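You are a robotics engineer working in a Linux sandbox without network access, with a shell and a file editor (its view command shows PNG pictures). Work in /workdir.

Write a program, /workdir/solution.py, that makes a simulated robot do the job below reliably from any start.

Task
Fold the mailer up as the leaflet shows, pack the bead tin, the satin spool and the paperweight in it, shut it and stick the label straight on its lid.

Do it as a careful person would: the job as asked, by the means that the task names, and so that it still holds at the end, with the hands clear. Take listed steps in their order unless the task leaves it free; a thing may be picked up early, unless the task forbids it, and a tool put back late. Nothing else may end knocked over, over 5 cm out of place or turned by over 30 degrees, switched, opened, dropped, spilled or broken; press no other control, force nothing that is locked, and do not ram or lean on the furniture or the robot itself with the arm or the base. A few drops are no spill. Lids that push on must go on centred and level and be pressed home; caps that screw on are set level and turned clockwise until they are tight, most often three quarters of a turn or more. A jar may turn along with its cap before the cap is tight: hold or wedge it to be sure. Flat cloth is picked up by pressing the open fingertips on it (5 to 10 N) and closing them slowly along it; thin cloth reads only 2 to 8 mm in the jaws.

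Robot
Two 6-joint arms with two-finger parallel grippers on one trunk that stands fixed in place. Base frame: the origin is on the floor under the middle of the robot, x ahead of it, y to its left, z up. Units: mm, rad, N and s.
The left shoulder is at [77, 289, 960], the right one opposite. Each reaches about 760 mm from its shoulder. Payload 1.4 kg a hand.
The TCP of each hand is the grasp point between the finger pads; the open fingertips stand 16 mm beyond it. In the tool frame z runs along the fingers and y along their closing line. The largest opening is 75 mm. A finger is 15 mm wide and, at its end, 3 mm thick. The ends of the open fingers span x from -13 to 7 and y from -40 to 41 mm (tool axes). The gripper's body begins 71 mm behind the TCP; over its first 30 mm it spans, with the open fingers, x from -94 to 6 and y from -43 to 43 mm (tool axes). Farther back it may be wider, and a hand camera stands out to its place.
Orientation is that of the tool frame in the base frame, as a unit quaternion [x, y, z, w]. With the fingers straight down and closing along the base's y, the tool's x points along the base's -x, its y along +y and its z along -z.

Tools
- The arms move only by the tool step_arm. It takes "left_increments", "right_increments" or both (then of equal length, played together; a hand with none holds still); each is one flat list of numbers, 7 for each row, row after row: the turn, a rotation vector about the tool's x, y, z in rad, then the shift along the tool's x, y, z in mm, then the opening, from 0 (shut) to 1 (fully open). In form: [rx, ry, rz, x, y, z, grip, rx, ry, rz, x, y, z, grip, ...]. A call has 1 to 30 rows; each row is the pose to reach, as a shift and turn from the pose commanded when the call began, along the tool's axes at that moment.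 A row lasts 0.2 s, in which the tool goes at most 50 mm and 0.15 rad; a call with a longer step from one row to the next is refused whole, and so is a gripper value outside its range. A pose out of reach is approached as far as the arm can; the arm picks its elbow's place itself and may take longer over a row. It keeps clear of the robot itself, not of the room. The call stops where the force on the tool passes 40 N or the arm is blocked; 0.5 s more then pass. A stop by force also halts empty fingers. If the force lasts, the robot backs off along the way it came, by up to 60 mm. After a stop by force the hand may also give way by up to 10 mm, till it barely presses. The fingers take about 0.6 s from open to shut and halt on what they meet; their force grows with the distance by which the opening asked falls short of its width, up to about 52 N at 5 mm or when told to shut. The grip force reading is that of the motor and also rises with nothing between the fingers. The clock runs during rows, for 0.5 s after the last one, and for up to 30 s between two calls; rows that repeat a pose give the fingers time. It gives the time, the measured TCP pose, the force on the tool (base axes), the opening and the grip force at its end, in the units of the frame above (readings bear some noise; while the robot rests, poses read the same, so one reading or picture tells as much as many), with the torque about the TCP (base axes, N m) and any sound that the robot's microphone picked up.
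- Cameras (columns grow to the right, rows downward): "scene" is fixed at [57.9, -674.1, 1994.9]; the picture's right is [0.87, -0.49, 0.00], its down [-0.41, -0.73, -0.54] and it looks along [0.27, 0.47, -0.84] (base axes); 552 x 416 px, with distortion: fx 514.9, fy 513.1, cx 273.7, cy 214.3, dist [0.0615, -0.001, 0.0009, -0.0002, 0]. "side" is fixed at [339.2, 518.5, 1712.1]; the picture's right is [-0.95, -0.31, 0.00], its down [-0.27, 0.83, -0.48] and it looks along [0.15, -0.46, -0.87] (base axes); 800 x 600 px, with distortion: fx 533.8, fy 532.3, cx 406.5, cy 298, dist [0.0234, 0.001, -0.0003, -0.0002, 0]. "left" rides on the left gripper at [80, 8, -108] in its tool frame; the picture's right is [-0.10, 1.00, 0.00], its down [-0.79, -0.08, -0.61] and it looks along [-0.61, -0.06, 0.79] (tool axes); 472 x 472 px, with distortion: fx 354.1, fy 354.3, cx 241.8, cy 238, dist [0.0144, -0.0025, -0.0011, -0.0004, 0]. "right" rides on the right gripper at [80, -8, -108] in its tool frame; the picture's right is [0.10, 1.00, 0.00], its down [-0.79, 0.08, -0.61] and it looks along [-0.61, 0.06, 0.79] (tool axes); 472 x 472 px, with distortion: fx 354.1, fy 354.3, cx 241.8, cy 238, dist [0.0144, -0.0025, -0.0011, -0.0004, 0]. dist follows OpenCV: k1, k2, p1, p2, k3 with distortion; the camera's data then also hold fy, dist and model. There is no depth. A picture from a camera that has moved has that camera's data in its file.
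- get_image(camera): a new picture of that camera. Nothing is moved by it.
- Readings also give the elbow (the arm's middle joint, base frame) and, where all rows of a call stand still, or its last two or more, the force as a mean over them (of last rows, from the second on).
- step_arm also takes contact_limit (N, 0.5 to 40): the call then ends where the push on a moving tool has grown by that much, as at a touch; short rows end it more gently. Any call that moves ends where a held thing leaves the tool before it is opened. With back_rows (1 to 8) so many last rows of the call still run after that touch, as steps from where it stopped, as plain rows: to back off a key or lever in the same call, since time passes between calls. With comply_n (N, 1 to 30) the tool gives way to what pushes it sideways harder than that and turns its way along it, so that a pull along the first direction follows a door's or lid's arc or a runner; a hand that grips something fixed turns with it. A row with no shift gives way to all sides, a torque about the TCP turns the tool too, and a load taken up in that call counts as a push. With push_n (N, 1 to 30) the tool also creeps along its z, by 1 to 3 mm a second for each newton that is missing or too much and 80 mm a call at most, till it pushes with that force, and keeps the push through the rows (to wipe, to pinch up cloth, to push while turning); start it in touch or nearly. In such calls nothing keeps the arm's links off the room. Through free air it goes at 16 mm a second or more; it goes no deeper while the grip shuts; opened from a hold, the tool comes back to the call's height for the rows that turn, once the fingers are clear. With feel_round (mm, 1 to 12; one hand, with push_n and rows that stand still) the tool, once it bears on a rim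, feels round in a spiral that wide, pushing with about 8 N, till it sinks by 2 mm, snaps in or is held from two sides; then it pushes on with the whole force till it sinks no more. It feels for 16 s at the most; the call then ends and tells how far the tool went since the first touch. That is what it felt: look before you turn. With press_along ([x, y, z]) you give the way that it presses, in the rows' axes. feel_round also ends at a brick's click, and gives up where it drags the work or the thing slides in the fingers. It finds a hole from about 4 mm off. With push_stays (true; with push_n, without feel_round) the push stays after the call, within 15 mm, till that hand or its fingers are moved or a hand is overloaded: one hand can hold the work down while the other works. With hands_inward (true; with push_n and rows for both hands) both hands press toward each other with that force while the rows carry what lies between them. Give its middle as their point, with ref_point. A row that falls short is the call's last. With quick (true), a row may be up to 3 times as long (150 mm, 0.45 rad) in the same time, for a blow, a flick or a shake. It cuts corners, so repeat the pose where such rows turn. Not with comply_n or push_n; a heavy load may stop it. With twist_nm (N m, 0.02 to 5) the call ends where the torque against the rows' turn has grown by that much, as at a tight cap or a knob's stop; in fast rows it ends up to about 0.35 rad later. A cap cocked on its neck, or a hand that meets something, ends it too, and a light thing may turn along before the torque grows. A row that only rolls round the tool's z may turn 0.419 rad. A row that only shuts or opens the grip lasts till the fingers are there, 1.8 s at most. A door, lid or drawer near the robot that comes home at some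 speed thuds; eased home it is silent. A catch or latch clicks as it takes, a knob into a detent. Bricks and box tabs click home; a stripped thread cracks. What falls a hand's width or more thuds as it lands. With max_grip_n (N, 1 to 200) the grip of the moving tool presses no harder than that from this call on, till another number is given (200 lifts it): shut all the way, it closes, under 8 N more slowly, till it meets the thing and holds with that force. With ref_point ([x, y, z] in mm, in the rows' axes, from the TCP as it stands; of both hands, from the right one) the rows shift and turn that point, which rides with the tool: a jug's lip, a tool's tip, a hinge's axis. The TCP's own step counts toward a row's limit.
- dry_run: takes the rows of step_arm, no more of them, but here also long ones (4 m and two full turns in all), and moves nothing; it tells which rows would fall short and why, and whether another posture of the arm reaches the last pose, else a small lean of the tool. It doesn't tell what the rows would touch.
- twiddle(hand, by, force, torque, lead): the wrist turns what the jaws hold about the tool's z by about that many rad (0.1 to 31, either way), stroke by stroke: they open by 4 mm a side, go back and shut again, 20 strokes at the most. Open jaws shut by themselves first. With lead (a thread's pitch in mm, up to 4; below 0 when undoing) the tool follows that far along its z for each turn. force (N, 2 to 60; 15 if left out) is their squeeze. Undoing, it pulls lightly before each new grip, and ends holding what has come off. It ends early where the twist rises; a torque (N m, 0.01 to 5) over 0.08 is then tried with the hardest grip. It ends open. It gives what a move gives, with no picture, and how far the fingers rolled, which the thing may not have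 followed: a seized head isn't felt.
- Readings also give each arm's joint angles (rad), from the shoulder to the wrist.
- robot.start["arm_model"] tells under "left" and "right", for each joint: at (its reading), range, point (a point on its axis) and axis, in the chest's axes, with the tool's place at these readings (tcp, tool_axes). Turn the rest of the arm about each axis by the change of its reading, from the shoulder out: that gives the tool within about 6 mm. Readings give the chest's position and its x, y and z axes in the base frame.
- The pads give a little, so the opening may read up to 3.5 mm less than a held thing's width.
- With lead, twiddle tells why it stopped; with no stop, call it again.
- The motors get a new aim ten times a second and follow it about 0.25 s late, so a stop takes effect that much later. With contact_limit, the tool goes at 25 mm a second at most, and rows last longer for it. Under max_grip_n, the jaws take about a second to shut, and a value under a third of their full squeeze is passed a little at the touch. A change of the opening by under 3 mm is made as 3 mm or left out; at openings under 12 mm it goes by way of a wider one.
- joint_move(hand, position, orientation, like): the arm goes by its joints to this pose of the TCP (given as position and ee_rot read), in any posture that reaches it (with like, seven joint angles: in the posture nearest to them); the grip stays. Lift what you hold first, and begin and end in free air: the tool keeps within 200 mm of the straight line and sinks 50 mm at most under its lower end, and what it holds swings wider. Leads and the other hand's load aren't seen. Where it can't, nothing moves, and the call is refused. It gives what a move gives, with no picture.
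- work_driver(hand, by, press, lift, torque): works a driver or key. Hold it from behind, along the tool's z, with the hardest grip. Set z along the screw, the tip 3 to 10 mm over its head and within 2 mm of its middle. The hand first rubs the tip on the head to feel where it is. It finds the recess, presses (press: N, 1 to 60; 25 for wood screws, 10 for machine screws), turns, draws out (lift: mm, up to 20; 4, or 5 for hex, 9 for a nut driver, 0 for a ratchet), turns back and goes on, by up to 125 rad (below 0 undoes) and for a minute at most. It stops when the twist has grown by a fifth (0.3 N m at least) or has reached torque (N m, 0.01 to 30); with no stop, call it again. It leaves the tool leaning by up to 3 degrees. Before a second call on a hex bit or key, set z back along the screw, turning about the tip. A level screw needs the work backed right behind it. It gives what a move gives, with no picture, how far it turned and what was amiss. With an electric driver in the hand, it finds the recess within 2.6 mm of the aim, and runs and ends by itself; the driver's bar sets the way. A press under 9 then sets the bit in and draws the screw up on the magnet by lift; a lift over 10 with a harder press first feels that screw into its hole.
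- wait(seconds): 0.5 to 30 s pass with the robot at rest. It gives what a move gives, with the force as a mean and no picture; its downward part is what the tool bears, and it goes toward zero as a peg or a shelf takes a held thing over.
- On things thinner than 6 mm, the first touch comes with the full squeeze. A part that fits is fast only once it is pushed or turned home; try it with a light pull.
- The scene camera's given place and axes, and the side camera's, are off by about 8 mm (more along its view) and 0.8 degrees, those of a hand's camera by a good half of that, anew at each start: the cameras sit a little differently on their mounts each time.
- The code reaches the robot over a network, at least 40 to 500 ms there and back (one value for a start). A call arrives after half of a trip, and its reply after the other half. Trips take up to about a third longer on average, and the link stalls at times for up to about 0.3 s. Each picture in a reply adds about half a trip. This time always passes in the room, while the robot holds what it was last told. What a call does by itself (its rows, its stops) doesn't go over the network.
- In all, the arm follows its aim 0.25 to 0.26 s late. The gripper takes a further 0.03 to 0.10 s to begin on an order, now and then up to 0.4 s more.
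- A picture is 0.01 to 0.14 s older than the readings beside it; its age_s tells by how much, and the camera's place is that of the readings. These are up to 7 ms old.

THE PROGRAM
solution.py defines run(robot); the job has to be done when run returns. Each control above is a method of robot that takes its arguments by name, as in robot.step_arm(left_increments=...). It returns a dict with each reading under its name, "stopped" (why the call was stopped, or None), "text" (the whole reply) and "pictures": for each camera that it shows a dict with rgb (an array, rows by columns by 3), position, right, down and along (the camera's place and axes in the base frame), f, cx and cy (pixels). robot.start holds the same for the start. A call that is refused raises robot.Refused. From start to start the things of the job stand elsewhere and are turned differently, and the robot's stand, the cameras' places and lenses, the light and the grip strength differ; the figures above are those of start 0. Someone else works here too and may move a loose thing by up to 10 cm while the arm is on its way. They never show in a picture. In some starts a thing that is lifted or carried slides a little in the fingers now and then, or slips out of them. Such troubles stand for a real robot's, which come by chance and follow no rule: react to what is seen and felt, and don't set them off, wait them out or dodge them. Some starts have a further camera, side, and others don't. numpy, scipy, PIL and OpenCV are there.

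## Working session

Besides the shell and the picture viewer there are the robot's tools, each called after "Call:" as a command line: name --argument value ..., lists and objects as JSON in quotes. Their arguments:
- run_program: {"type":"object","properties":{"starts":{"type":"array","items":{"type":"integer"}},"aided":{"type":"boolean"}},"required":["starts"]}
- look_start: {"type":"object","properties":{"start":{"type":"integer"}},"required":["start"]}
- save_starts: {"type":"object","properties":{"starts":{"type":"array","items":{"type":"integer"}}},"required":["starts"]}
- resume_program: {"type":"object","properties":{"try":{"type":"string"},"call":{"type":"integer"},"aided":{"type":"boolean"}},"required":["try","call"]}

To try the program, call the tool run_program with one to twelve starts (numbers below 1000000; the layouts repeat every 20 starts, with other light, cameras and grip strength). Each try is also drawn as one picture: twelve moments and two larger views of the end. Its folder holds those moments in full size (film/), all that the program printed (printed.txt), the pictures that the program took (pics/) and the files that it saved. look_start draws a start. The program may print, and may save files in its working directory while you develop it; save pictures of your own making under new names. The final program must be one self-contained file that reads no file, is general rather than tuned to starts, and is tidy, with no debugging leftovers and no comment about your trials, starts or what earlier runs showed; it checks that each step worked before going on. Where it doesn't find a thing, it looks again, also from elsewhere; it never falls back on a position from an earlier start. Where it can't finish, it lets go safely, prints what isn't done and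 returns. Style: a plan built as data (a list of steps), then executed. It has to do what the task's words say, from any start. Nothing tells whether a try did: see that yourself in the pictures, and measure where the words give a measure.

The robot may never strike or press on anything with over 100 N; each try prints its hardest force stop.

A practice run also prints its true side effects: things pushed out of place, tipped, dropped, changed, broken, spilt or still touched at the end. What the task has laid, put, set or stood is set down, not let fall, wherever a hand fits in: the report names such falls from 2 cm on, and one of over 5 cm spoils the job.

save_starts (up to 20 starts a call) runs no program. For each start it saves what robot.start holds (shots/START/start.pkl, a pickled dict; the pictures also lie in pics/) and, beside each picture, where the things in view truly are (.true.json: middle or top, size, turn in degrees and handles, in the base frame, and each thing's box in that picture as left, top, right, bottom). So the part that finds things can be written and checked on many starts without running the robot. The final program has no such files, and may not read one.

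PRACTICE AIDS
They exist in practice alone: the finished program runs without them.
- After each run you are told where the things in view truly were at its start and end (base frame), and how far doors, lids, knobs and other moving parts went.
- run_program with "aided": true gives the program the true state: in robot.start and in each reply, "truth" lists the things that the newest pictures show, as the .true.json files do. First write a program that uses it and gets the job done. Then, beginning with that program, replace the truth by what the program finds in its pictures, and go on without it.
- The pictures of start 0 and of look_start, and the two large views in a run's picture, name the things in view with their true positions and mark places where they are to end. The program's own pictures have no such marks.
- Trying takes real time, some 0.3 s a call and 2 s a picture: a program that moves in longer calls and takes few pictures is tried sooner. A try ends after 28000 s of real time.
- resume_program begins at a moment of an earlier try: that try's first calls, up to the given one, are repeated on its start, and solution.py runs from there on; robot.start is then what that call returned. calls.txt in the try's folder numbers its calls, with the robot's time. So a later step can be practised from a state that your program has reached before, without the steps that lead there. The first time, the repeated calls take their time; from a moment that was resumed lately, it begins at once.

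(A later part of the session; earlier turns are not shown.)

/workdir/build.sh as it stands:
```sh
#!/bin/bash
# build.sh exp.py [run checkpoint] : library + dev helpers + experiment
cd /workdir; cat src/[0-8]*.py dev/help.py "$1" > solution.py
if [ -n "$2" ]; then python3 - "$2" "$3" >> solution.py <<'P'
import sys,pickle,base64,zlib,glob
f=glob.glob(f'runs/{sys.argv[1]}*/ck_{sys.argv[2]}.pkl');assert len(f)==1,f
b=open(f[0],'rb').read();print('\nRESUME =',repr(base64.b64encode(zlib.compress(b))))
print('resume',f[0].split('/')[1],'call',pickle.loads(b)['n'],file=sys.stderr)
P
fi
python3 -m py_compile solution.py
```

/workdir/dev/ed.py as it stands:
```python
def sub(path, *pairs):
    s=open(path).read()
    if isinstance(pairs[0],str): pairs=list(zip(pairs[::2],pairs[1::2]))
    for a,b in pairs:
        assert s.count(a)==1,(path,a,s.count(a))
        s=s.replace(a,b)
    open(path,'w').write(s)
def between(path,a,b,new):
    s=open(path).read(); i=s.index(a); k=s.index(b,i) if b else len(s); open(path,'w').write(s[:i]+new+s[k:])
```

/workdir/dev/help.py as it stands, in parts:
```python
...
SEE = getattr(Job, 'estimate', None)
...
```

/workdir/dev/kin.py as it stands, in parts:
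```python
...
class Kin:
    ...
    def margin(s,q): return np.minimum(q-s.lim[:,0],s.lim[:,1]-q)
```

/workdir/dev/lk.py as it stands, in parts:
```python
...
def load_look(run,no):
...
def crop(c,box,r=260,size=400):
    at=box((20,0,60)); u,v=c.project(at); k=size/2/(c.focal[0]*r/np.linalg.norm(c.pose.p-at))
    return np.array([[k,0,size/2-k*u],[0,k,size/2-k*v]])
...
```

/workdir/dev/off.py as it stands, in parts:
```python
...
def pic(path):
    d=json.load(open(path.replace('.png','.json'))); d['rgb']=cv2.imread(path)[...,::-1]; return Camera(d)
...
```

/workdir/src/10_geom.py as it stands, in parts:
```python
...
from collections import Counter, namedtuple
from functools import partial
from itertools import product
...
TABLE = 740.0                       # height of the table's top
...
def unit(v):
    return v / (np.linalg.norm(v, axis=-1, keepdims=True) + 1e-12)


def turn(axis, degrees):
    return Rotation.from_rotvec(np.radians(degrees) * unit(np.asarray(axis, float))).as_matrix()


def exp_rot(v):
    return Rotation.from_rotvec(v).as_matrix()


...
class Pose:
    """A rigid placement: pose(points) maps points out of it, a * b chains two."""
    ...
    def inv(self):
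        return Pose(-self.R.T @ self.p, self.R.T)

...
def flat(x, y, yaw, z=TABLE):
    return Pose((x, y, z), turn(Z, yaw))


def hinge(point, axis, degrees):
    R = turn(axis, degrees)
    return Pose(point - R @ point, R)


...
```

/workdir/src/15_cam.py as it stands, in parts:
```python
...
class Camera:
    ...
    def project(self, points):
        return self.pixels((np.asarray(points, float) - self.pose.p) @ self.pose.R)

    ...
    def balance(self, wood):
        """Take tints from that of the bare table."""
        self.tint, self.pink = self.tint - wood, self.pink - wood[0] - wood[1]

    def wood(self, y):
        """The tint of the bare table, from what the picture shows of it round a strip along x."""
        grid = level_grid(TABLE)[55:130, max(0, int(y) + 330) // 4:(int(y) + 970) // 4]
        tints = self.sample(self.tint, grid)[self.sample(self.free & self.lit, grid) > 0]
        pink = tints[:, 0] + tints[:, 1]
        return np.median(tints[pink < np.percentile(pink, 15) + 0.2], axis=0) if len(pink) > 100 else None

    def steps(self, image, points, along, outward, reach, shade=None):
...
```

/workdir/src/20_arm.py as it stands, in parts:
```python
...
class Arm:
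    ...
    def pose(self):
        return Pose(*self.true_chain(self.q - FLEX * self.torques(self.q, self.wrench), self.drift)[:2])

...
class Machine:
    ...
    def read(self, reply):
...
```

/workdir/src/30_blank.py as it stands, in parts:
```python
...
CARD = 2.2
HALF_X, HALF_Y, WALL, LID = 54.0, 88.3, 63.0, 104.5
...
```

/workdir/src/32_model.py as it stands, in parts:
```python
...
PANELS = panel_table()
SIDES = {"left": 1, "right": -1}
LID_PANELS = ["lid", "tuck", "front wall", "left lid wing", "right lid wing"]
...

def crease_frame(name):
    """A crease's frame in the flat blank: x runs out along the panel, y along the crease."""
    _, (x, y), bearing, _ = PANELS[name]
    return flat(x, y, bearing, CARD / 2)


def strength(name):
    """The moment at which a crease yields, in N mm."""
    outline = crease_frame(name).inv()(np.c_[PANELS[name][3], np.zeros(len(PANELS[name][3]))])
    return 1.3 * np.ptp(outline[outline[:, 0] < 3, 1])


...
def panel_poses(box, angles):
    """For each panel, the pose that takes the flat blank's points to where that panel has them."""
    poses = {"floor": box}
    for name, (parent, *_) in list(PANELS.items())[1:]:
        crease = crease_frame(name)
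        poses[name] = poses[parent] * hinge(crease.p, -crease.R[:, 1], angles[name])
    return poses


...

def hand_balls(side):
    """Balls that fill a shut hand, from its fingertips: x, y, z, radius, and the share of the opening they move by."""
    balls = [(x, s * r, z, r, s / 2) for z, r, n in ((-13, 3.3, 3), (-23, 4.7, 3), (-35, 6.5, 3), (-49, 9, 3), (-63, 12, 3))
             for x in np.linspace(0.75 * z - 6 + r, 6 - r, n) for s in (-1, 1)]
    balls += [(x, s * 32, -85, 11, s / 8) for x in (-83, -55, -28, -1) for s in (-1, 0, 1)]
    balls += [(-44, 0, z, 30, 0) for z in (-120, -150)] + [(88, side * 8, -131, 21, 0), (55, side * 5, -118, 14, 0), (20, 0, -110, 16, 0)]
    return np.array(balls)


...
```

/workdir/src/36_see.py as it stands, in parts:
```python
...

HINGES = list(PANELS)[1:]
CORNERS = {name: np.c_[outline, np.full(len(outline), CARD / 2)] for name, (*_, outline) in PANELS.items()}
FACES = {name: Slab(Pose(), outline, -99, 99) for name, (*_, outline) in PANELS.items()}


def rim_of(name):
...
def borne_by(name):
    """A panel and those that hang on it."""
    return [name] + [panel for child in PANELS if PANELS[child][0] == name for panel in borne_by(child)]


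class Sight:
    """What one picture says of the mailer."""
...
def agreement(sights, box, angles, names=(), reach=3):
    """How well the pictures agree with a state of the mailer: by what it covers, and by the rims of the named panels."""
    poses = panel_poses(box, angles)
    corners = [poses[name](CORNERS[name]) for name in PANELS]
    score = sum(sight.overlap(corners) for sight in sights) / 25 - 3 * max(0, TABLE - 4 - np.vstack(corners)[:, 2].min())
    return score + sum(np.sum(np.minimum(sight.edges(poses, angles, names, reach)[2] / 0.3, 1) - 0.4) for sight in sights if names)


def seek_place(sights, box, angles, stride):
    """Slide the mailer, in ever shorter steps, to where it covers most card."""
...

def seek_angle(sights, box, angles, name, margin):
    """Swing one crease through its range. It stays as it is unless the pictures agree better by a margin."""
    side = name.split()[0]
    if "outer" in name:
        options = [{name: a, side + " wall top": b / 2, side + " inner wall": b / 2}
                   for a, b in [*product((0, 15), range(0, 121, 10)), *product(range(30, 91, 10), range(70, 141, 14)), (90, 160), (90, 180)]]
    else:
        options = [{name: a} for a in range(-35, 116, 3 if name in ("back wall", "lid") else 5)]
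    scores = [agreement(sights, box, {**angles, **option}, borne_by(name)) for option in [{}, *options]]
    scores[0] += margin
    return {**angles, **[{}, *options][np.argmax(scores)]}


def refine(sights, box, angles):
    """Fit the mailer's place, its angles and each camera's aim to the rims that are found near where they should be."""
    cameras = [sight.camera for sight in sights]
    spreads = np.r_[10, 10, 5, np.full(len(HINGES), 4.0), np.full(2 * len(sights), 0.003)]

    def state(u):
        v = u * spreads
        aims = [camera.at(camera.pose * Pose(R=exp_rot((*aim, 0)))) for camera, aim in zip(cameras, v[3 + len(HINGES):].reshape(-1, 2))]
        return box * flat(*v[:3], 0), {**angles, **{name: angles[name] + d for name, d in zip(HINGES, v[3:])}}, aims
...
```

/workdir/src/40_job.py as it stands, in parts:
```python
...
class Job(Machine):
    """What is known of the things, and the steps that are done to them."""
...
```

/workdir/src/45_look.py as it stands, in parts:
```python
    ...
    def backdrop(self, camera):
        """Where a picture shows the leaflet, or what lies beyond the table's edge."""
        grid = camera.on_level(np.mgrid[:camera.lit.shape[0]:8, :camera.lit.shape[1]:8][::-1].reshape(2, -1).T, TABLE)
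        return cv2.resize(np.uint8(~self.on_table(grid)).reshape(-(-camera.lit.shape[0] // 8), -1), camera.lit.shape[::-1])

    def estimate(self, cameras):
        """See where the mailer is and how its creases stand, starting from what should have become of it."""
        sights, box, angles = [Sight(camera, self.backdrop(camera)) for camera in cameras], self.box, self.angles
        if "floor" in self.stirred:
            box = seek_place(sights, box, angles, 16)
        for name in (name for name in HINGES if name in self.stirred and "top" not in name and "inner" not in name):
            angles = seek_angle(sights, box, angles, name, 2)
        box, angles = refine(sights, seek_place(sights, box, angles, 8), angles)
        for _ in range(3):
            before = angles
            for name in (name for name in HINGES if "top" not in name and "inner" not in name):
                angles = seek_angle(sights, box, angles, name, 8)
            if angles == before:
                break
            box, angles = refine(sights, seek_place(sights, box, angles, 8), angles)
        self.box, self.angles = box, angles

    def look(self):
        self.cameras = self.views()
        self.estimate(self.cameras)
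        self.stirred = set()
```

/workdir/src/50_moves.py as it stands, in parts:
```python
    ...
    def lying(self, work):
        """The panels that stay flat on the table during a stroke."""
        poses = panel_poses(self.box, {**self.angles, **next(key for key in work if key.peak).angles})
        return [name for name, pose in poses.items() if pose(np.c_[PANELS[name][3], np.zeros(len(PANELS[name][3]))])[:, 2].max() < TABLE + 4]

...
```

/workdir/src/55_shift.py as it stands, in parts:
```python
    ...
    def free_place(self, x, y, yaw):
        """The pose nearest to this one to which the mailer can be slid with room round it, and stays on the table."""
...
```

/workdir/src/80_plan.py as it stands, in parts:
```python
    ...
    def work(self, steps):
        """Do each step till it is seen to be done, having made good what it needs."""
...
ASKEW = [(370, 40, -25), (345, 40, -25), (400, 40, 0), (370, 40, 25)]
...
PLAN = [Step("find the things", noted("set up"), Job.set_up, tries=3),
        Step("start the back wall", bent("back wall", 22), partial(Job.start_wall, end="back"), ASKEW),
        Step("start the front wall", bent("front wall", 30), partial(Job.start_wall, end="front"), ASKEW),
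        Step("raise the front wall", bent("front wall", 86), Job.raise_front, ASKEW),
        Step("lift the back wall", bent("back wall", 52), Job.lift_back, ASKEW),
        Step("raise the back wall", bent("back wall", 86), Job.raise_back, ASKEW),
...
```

View /tmp/a.png

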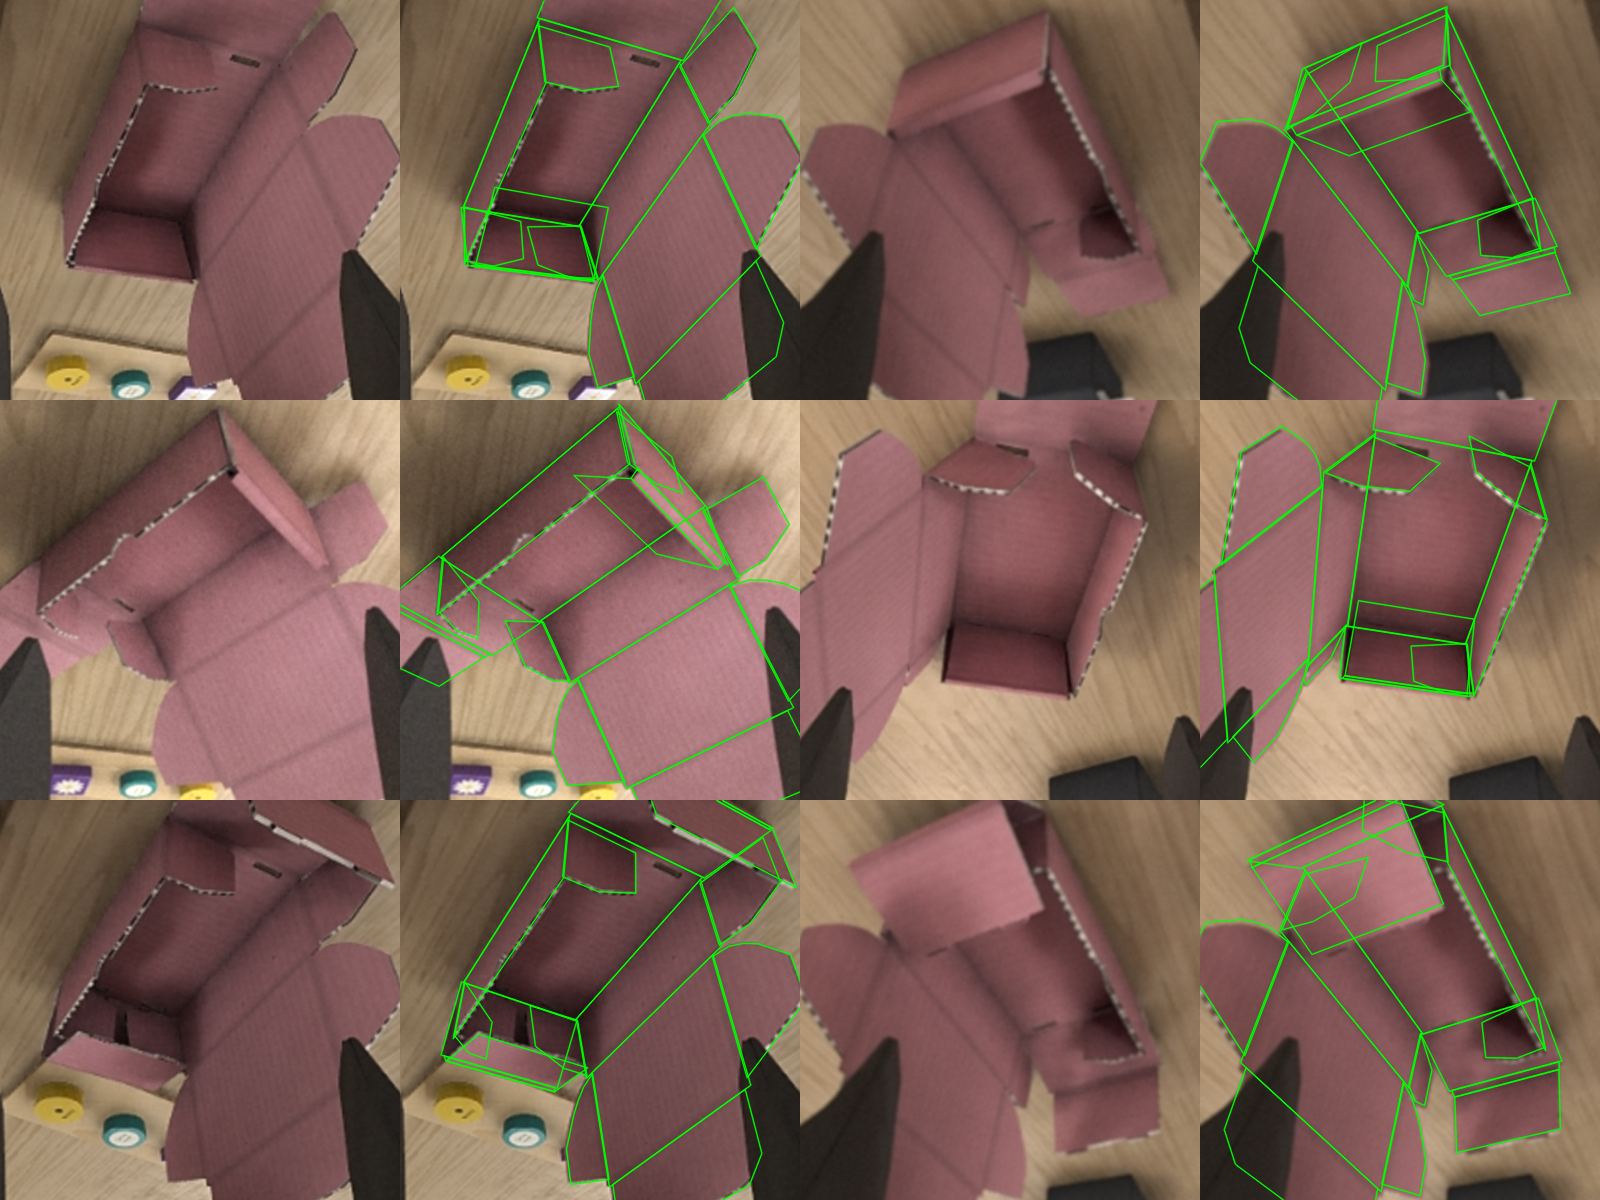

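```bash
cd /workdir && pkill -f ev.py; cat /tmp/ev1.txt /tmp/ev2.txt | awk 'NF>7 || $3*$3+$4*$4>9' | grep -v "^4.15\|^4.2 4\|^4.0"; python3 - <<'P'
exec(open('/workdir/dev/ed.py').read())
sub('src/32_model.py','''    """For each panel, the pose that takes the flat blank's points to where that panel has them."""
    poses = {"floor": box}
    for name, (parent, *_) in list(PANELS.items())[1:]:
        crease = crease_frame(name)
        poses[name] = poses[parent] * hinge(crease.p, -crease.R[:, 1], angles[name])
    return poses''','''    """For each panel, the pose that takes the flat blank's points to where that panel has them. The floor's own angle is
    that by which the lid's weight has tipped it."""
    poses = {"floor": box * hinge(HALF_X * X, Y, angles["floor"])}
    for name in HINGES:
        poses[name] = poses[PANELS[name][0]] * hinge(CREASES[name].p, -CREASES[name].R[:, 1], angles[name])
    return poses''',
'''def crease_frame(name):
    """A crease's frame in the flat blank: x runs out along the panel, y along the crease."""
    _, (x, y), bearing, _ = PANELS[name]
    return flat(x, y, bearing, CARD / 2)


def strength(name):
    """The moment at which a crease yields, in N mm."""
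    outline = crease_frame(name).inv()(np.c_[PANELS[name][3], np.zeros(len(PANELS[name][3]))])
''','''def strength(name):
    """The moment at which a crease yields, in N mm."""
    outline = CREASES[name].inv()(CORNERS[name])
''',
'''SIDES = {''','''HINGES = list(PANELS)[1:]
CORNERS = {name: np.c_[outline, np.full(len(outline), CARD / 2)] for name, (*_, outline) in PANELS.items()}
# Each crease's frame in the flat blank: x runs out along the panel, y along the crease.
CREASES = {name: flat(*middle, bearing, CARD / 2) for name, (_, middle, bearing, _) in PANELS.items()}
SIDES = {''',
'''def hand_balls(side):''','''@cache
def hand_balls(side):''')
sub('src/36_see.py','''HINGES = list(PANELS)[1:]
CORNERS = {name: np.c_[outline, np.full(len(outline), CARD / 2)] for name, (*_, outline) in PANELS.items()}
''','')
between('src/36_see.py','def seek_angle','def refine','''def swings(name, angles):
    """The ways in which a crease can have come to rest, together with those that go with it."""
    side = name.split()[0]
    if "outer" in name:
        return [{name: a, side + " wall top": b / 2, side + " inner wall": b / 2}
                for a, b in [*product((0, 15), range(0, 121, 10)), *product(range(30, 71, 10), range(70, 141, 14)), (90, 180)]]
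    if name == "back wall":
        return [{name: a, "floor": 0} for a in range(0, 116, 3)] + [{name: a, "floor": a} for a in range(9, 46, 3)]
    if "top" in name or "inner" in name or "ear" in name and angles[side + " outer wall"] > 30:
        return []
    return [{name: a} for a in range(-35, 116, 3 if name == "lid" else 5)]


def seek_angles(sights, box, angles, names, margin):
    """Swing each of these creases through its range. It stays as it is unless the pictures agree better by a margin."""
    for name in (name for name in HINGES if name in names and swings(name, angles)):
        options = [{**angles, **change} for change in [{}, *swings(name, angles)]]
        scores = [agreement(sights, box, option, borne_by(name)) + margin * (i == 0) for i, option in enumerate(options)]
        angles = options[np.argmax(scores)]
    return angles


''')
between('src/45_look.py','''        for name in (name for name in HINGES if name in self.stirred''','''    def look(self)''','''        angles = seek_angles(sights, box, angles, self.stirred | {"back wall"}, 2)
        for _ in range(3):
            box, angles = refine(sights, seek_place(sights, box, angles, 8), angles)
            angles, before = seek_angles(sights, box, angles, HINGES, 8), angles
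            if angles == before:
                break
        self.box, self.angles = box, {**angles, "floor": 0.0}
        for side in (side for side in SIDES if angles[side + " outer wall"] > 80):
            self.angles.update({name: 90.0 for name in HINGES if side in name and ("wall" in name or "ear" in name and angles[name] > 45)})

''')
sub('src/10_geom.py','from functools import partial','from functools import cache, partial',
'''    return Rotation.from_rotvec(np.radians(degrees) * unit(np.asarray(axis, float))).as_matrix()''','''    return exp_rot(np.radians(degrees) * unit(np.asarray(axis, float)))''',
'''    return Rotation.from_rotvec(v).as_matrix()''','''    return cv2.Rodrigues(np.array(v, float))[0]''')
import re,glob
for f in glob.glob('src/*.py'):
    s=open(f).read(); t=re.sub(r'crease_frame\(([^()]*)\)',r'CREASES[\1]',s)
    t=t.replace('pose(np.c_[PANELS[name][3], np.zeros(len(PANELS[name][3]))])[:, 2].max() < TABLE + 4','pose(CORNERS[name])[:, 2].max() < TABLE + 5')
    if t!=s: open(f,'w').write(t)
P
grep -n "exp_rot(" src/*.py | cut -c1-150; export OMP_NUM_THREADS=1 OPENBLAS_NUM_THREADS=1; python3 dev/ev.py 084_start15 4 5 6 10 14 & python3 dev/ev.py 084_start0 19 23; wait
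```

```text
src/10_geom.py:46:    return exp_rot(np.radians(degrees) * unit(np.asarray(axis, float)))
src/10_geom.py:49:def exp_rot(v):
src/10_geom.py:88:        return Pose(self.p + (other.p - self.p) * t, self.R @ exp_rot(log_rot(self.R.T @ other.R) * t))
src/20_arm.py:95:        foot, about = exp_rot(e[12:15]), vec(380, 100, TABLE)
src/20_arm.py:102:        return Pose(self.mount.p + e[9:12] - TIP, exp_rot(e[6:9]) @ self.mount.R)
src/30_blank.py:43:        return camera.at(camera.pose * Pose(v[3:] * spread[1], exp_rot(v[:3] * spread[0])))
src/36_see.py:112:        aims = [camera.at(camera.pose * Pose(R=exp_rot((*aim, 0)))) for camera, aim in zip(cameras, v[3 + len(HINGES):].reshape(-1, 
4.0 19 -0.5 -1.2 0.7 t0 10s
4.15 4 -5.0 0.4 0.1 t24 12s
4.0 23 0.4 -1.5 0.4 t0 12s Low? 28>18(p2)
4.15 5 -1.7 0.8 0.5 t18 10s
4.15 6 -3.8 -0.5 0.6 t20 7s fw 90>86(p85) Rfe -20>-7(p-20)
4.15 10 -1.0 0.4 0.2 t12 7s
4.15 14 -3.6 -0.7 0.6 t10 7s fw 72>67(p76) Liw 0>-4(p0) tuck? 0>113(p0)
```

```bash
cd /workdir && export OMP_NUM_THREADS=1 OPENBLAS_NUM_THREADS=1; python3 dev/ev.py 084_start15 14 && python3 - <<'P'
exec(open('/workdir/dev/ev.py').read().split("if __name__")[0])
import cProfile,pstats
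j,cams,D=load_look('084_start0',14)
pr=cProfile.Profile(); pr.runcall(SEE,j,cams); pstats.Stats(pr).sort_stats('cumtime').print_stats(22)
P
```

```text
4.15 14 -3.6 -0.7 0.6 t10 6s fw 72>67(p76) Liw 0>-4(p0) tuck? 0>113(p0)
         4239879 function calls (4237991 primitive calls) in 6.883 seconds

   Ordered by: cumulative time
   List reduced from 163 to 22 due to restriction <22>

   ncalls  tottime  percall  cumtime  percall filename:lineno(function)
        1    0.000    0.000    6.883    6.883 lib:1095(estimate)
     1071    0.014    0.000    6.523    0.006 lib:842(agreement)
        3    0.007    0.002    6.492    2.164 lib:873(seek_angles)
     2142    0.005    0.000    6.027    0.003 {built-in method builtins.sum}
     4196    1.426    0.000    4.968    0.001 lib:824(edges)
     5227    0.033    0.000    4.921    0.001 lib:847(<genexpr>)
     4196    0.314    0.000    1.365    0.000 lib:174(steps)
    71336    1.024    0.000    1.189    0.000 lib:627(distance)
     5355    0.004    0.000    1.101    0.000 lib:846(<genexpr>)
     4284    0.055    0.000    1.097    0.000 lib:817(overlap)
    22188    0.078    0.000    0.701    0.000 lib:148(project)
    22188    0.433    0.000    0.620    0.000 lib:139(pixels)
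     1391    0.036    0.000    0.539    0.000 lib:607(panel_poses)
     4284    0.459    0.000    0.459    0.000 {mean}
   198330    0.406    0.000    0.433    0.000 lib:75(__call__)
   142668    0.254    0.000    0.403    0.000 lib:81(inv)
    23647    0.046    0.000    0.400    0.000 lib:99(hinge)
    12588    0.339    0.000    0.339    0.000 {built-in method scipy.ndimage._nd_image.geometric_transform}
    23979    0.050    0.000    0.334    0.000 lib:45(turn)
        2    0.007    0.003    0.330    0.165 lib:882(refine)
      280    0.023    0.000    0.203    0.001 lib:892(misfit)
```

View /tmp/a.png

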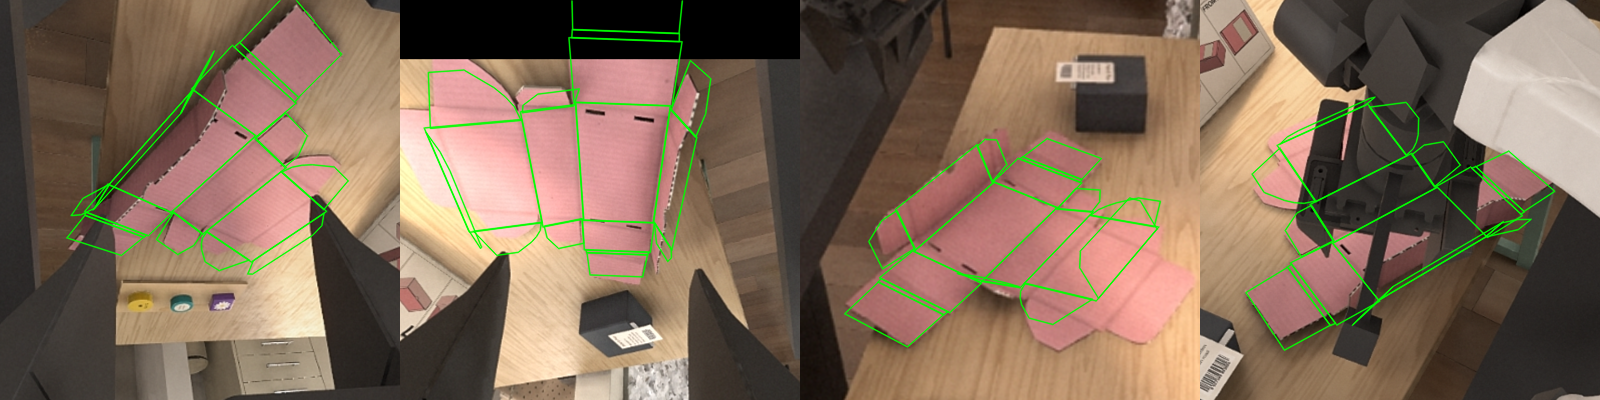

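```bash
cd /workdir && python3 - <<'P'
exec(open('/workdir/dev/ev.py').read().split("if __name__")[0])
np.set_printoptions(precision=2)
j,cams,D=load_look('084_start15',14); box=Pose(*D['box']); ims=[]
for c in cams:
    s=Sight(c,j.backdrop(c)); M=crop(c,box,300,400)
    ims.append(np.vstack([cv2.warpAffine(c.rgb[...,::-1].copy(),M,(400,400)),cv2.warpAffine(cv2.cvtColor(np.uint8(s.card*127+128),cv2.COLOR_GRAY2BGR),M,(400,400))]))
    print(c.name,j.woods[c.name])
    for tag,p in (('floor',(30,0,5)),('tuck',(250,0,2)),('lid',(200,-30,2)),('sunwood',(250,-110,0)),('sunwood2',(240,120,0))):
        u,v=c.project(box(p)).astype(int)
        if 0<=u<c.rgb.shape[1] and 0<=v<c.rgb.shape[0]: print('  ',tag,c.rgb[v,u],c.tint[v,u],round(c.pink[v,u],2))
cv2.imwrite('/tmp/a.png',np.hstack(ims))
P
```

```text
left [ 0.18 -0.25  4.94]
   floor [191 131 134] [ 0.18  0.27 -0.04] 0.46
   tuck [239 172 165] [0.14 0.21 0.23] 0.35
   lid [219 150 146] [0.19 0.23 0.1 ] 0.41
   sunwood [193 163 132] [-0.02  0.05  0.18] 0.03
   sunwood2 [219 182 142] [-0.    0.01  0.28] 0.01
right [ 0.17 -0.25  5.07]
   floor [230 161 162] [0.17 0.26 0.04] 0.43
   tuck [255 230 220] [-0.07  0.21  0.39] 0.13
   lid [255 194 188] [0.09 0.22 0.22] 0.31
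   sunwood [236 198 152] [-0.   -0.01  0.24] -0.01
   sunwood2 [255 234 177] [-0.09 -0.02  0.4 ] -0.11
scene [ 0.25 -0.28  4.84]
   floor [195 126 123] [0.18 0.26 0.02] 0.43
   tuck [255 177 166] [0.11 0.22 0.35] 0.33
   lid [232 149 143] [0.18 0.24 0.19] 0.43
   sunwood [196 152 114] [-0.   0.   0.2] 0.0
   sunwood2 [235 184 139] [-0.01  0.01  0.39] -0.0
side [ 0.06 -0.06  5.33]
   floor [42 38 36] [ 0.03  0.01 -1.59] 0.04
   tuck [249 185 175] [ 0.23  0.   -0.09] 0.23
   lid [221 166 161] [ 0.22  0.03 -0.19] 0.25
   sunwood [61 55 50] [ 0.04 -0.03 -1.25] 0.01
   sunwood2 [231 191 148] [ 0.13 -0.19 -0.05] -0.06
```

View /tmp/a.png

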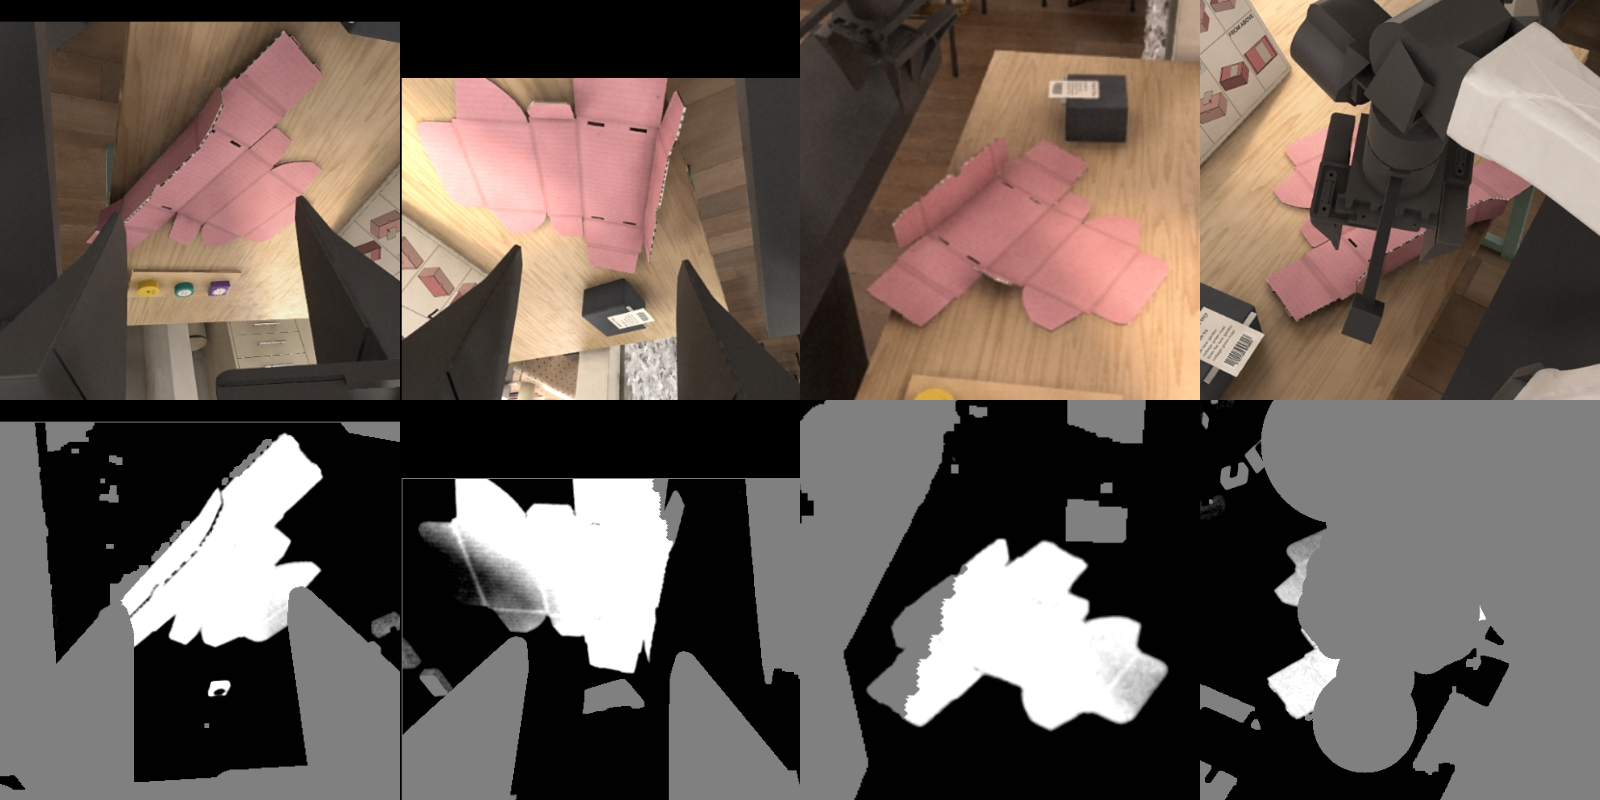

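```bash
cd /workdir && python3 - <<'P'
exec(open('/workdir/dev/ed.py').read())
sub('src/15_cam.py','''        """Take tints from that of the bare table."""
        self.tint, self.pink = self.tint - wood, self.pink - wood[0] - wood[1]
''','''        """Take tints from that of the bare table. Where the sun has clipped the red, the blue alone tells pink from wood."""
        self.tint, self.pink = self.tint - wood, self.pink - wood[0] - wood[1]
        clipped = (self.rgb[..., 0] > 240) & (self.rgb[..., 1] < 248)
        self.pink[clipped] = np.maximum(self.pink, 1.7 * self.tint[..., 1])[clipped]
''','''        pink = tints[:, 0] + tints[:, 1]
        return np.median(tints[pink < np.percentile(pink, 15) + 0.2], axis=0) if len(pink) > 100 else None
''','''        tints = tints[tints[:, 0] - tints[:, 1] > 0.2]
        pink = tints[:, 0] + tints[:, 1]
        return np.median(tints[pink < np.percentile(pink, 15) + 0.2], axis=0) if len(pink) > 300 else None
''')
P
python3 - <<'P'
exec(open('/workdir/dev/off.py').read())
np.set_printoptions(precision=2)
W=[]
for d in sorted(glob.glob('shots/*'))+sorted(glob.glob('runs/08[1-4]*')):
    for f in glob.glob(d+'/pics/000_*.png'):
        if 'true' in f: continue
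        c=pic(f); w=c.wood(80)
        W.append((round(float(w[0]-w[1]),2) if w is not None else -9,f.split('/')[1],f.split('_')[-1][:-4]))
print(len(W),sorted(W)[:14],sorted(W)[-4:])
P
```

```text
176 [(-9, '081_start15', 'right'), (-9, '082_start15', 'right'), (-9, '083_start15', 'right'), (-9, '084_start15', 'right'), (-9, '15', 'right'), (0.28, '081_start1', 'scene'), (0.28, '082_start1', 'scene'), (0.28, '083_start1', 'scene'), (0.28, '1', 'scene'), (0.29, '081_start1', 'left'), (0.29, '082_start1', 'left'), (0.29, '083_start1', 'left'), (0.29, '1', 'left'), (0.3, '11', 'right')] [(0.54, '13', 'left'), (0.59, '4', 'side'), (1.1, '081_start13', 'right'), (1.1, '13', 'right')]
```

```bash
cd /workdir && python3 - <<'P'
exec(open('/workdir/dev/ed.py').read())
sub('src/15_cam.py','''        tints = tints[tints[:, 0] - tints[:, 1] > 0.2]
        pink = tints[:, 0] + tints[:, 1]
        return np.median(tints[pink < np.percentile(pink, 15) + 0.2], axis=0) if len(pink) > 300 else None
''','''        if len(tints) < 400:
            return None
        pink, warm = tints[:, 0] + tints[:, 1], tints[:, 0] - tints[:, 1]
        coloured = warm > np.percentile(warm, 85) - 0.17
        return np.median(tints[coloured & (pink < np.percentile(pink[coloured], 15) + 0.2)], axis=0)
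''')
P
cat > dev/e4.py <<'P'

def experiment(j):
    import time
    j.work(PLAN[:1]); j.box = j.free_place(*ASKEW[0]); t0 = time.time()
    def costs(tag, way, **ang):
        j.angles = {**dict.fromkeys(PANELS, 0.0), **{k.replace('_', ' '): v for k, v in ang.items()}}; out = []
        for p in ASKEW:
            j.box = j.free_place(*p); out.append(round(min(way(j)[0], 999)))
            if out[-1] < 12: break
        print(tag, ang, out, end='; ', flush=True)
    costs('lift', Job.lift_back, back_wall=22); costs('lift', Job.lift_back, back_wall=33)
    costs('raise_b', Job.raise_back, back_wall=61)
    for bw in (61, 88):
        costs('start_f', partial(Job.start_wall, end='front'), back_wall=bw)
        costs('raise_f', Job.raise_front, back_wall=bw, front_wall=50)
    print()
P
./build.sh dev/e4.py; export OMP_NUM_THREADS=1 OPENBLAS_NUM_THREADS=1; (for n in 0 9 7; do MD=/tmp/m1 python3 dev/mock.py $n; done) > /tmp/o1 2>&1 & (for n in 2 15 13; do MD=/tmp/m2 python3 dev/mock.py $n; done) > /tmp/o2 2>&1; wait; cat /tmp/o1 /tmp/o2 | sed "s/_wall//g; s/'//g"
```

```text
lift {back: 22} [4]; lift {back: 33} [3]; raise_b {back: 61} [42, 2]; start_f {back: 61} [9]; raise_f {back: 61, front: 50} [3]; start_f {back: 88} [27, 30, 26, 26]; raise_f {back: 88, front: 50} [3]; 
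mock 0 t 9 cpu 54 ok
lift {back: 22} [4]; lift {back: 33} [2]; raise_b {back: 61} [2]; start_f {back: 61} [24, 15, 34, 999]; raise_f {back: 61, front: 50} [5]; start_f {back: 88} [31, 31, 34, 999]; raise_f {back: 88, front: 50} [5]; 
mock 9 t 9 cpu 46 ok
lift {back: 22} [3]; lift {back: 33} [2]; raise_b {back: 61} [1]; start_f {back: 61} [13, 12, 18, 16]; raise_f {back: 61, front: 50} [3]; start_f {back: 88} [30, 30, 25, 29]; raise_f {back: 88, front: 50} [3]; 
mock 7 t 9 cpu 71 ok
lift {back: 22} [5]; lift {back: 33} [3]; raise_b {back: 61} [7]; start_f {back: 61} [21, 22, 26, 16]; raise_f {back: 61, front: 50} [3]; start_f {back: 88} [31, 31, 28, 29]; raise_f {back: 88, front: 50} [3]; 
mock 2 t 9 cpu 56 ok
lift {back: 22} [5]; lift {back: 33} [2]; raise_b {back: 61} [43, 2]; start_f {back: 61} [13, 12, 999, 16]; raise_f {back: 61, front: 50} [4]; start_f {back: 88} [26, 28, 999, 26]; raise_f {back: 88, front: 50} [3]; 
mock 15 t 8 cpu 70 ok
lift {back: 22} [7]; lift {back: 33} [2]; raise_b {back: 61} [3]; start_f {back: 61} [11]; raise_f {back: 61, front: 50} [3]; start_f {back: 88} [30, 30, 25, 29]; raise_f {back: 88, front: 50} [3]; 
mock 13 t 9 cpu 69 ok
```

```bash
cd /workdir; ls; wc -l src/*.py dev/*.py; cat build.sh sum.sh lg.sh
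```

```text
__pycache__
build.sh
calib1.py
calib2.py
chk.sh
dev
fitshape.py
hin.py
last.sh
lg.sh
ov.py
pics
runs
shots
solution.py
src
src_old1
start0
sum.sh
t1.py
t2.py
t3.py
t4.py
v
   106 src/10_geom.py
    91 src/15_cam.py
   264 src/20_arm.py
    99 src/30_blank.py
   136 src/32_model.py
    86 src/34_find.py
   134 src/36_see.py
    21 src/40_job.py
   181 src/45_look.py
   167 src/50_moves.py
    94 src/55_shift.py
   374 src/60_fold.py
    51 src/70_pack.py
    54 src/75_lid.py
    65 src/78_label.py
   107 src/80_plan.py
    12 src/90_run.py
    25 dev/cam.py
     3 dev/e1.py
     3 dev/e2.py
    25 dev/e3.py
    16 dev/e4.py
    10 dev/e5.py
     9 dev/e6.py
    27 dev/e7.py
     9 dev/ed.py
    24 dev/ev.py
    51 dev/feas.py
   219 dev/help.py
     9 dev/kfit.py
    31 dev/kin.py
    51 dev/lib0.py
    25 dev/lk.py
    64 dev/mock.py
    12 dev/mont.py
    27 dev/off.py
    17 dev/prim.py
    41 dev/shape.py
    29 dev/survey.py
  2769 total
#!/bin/bash
# build.sh exp.py [run checkpoint] : library + dev helpers + experiment
cd /workdir; cat src/[0-8]*.py dev/help.py "$1" > solution.py
if [ -n "$2" ]; then python3 - "$2" "$3" >> solution.py <<'P'
import sys,pickle,base64,zlib,glob
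f=glob.glob(f'runs/{sys.argv[1]}*/ck_{sys.argv[2]}.pkl');assert len(f)==1,f
b=open(f[0],'rb').read();print('\nRESUME =',repr(base64.b64encode(zlib.compress(b))))
print('resume',f[0].split('/')[1],'call',pickle.loads(b)['n'],file=sys.stderr)
P
fi
python3 -m py_compile solution.py
#!/bin/bash
# sum.sh run : one line a step
cd /workdir; for d in $(ls -d runs/$1* 2>/dev/null || echo $1); do echo "== $d"; python3 - $d <<'P'
import sys,re
out=[];cur=None
for l in open(sys.argv[1]+'/log.txt'):
    l=l.rstrip()
    if l.startswith('##'):
        cur=[re.sub(r' call ','@',l[3:]).replace('the ','').replace('fold in ','').replace(' 0@','@'),[], '']; out.append(cur); prev=globals().get('st',{})
    elif cur is None: continue
    elif l.startswith('  option'): cur[1].append('c'+l.split()[-1].split('.')[0])
    elif l.startswith(' shift'): cur[1].append('S')
    elif l.startswith(('!!','STOP','   travel','END','Traceback','  seen')) or 'Error' in l: cur[1].append(re.sub(r' +',' ',l.strip())[:110])
    elif l.startswith('  state'):
        st=dict((k,int(v.rstrip('?'))) for k,v in (w.split('=') for w in l.split()[1:]))
        cur[2]=' '.join(f'{k}={st.get(k,0)}' for k in {**prev,**st} if abs(st.get(k,0)-prev.get(k,0))>2)
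print('; '.join(f"{a} {' '.join(b)} > {c}" for a,b,c in out[int(__import__('os').environ.get('F',1)):]))
P
done
#!/bin/bash
# lg.sh rundir pattern [lines] : the log of one step
cd /workdir; d=$(ls -d runs/$1* | head -1); awk -v p="$2" '/^##/{on=($0~p)} on' $d/log.txt | grep -vE "call [0-9]+ \[.stops so far[^]]*\] None" | sed -E "s/np.float64//g; s/([0-9]\.[0-9])[0-9]{4,}/\1/g; s/,74[0-9] (-?[0-9]+) t0/ \1/; s/ op0.0//; s/\[ +/[/g; s/  +/ /g" | grep -vE "${X:-^ (look|lag|slide)}" | cut -c1-${W:-190} | head -${3:-40}
```

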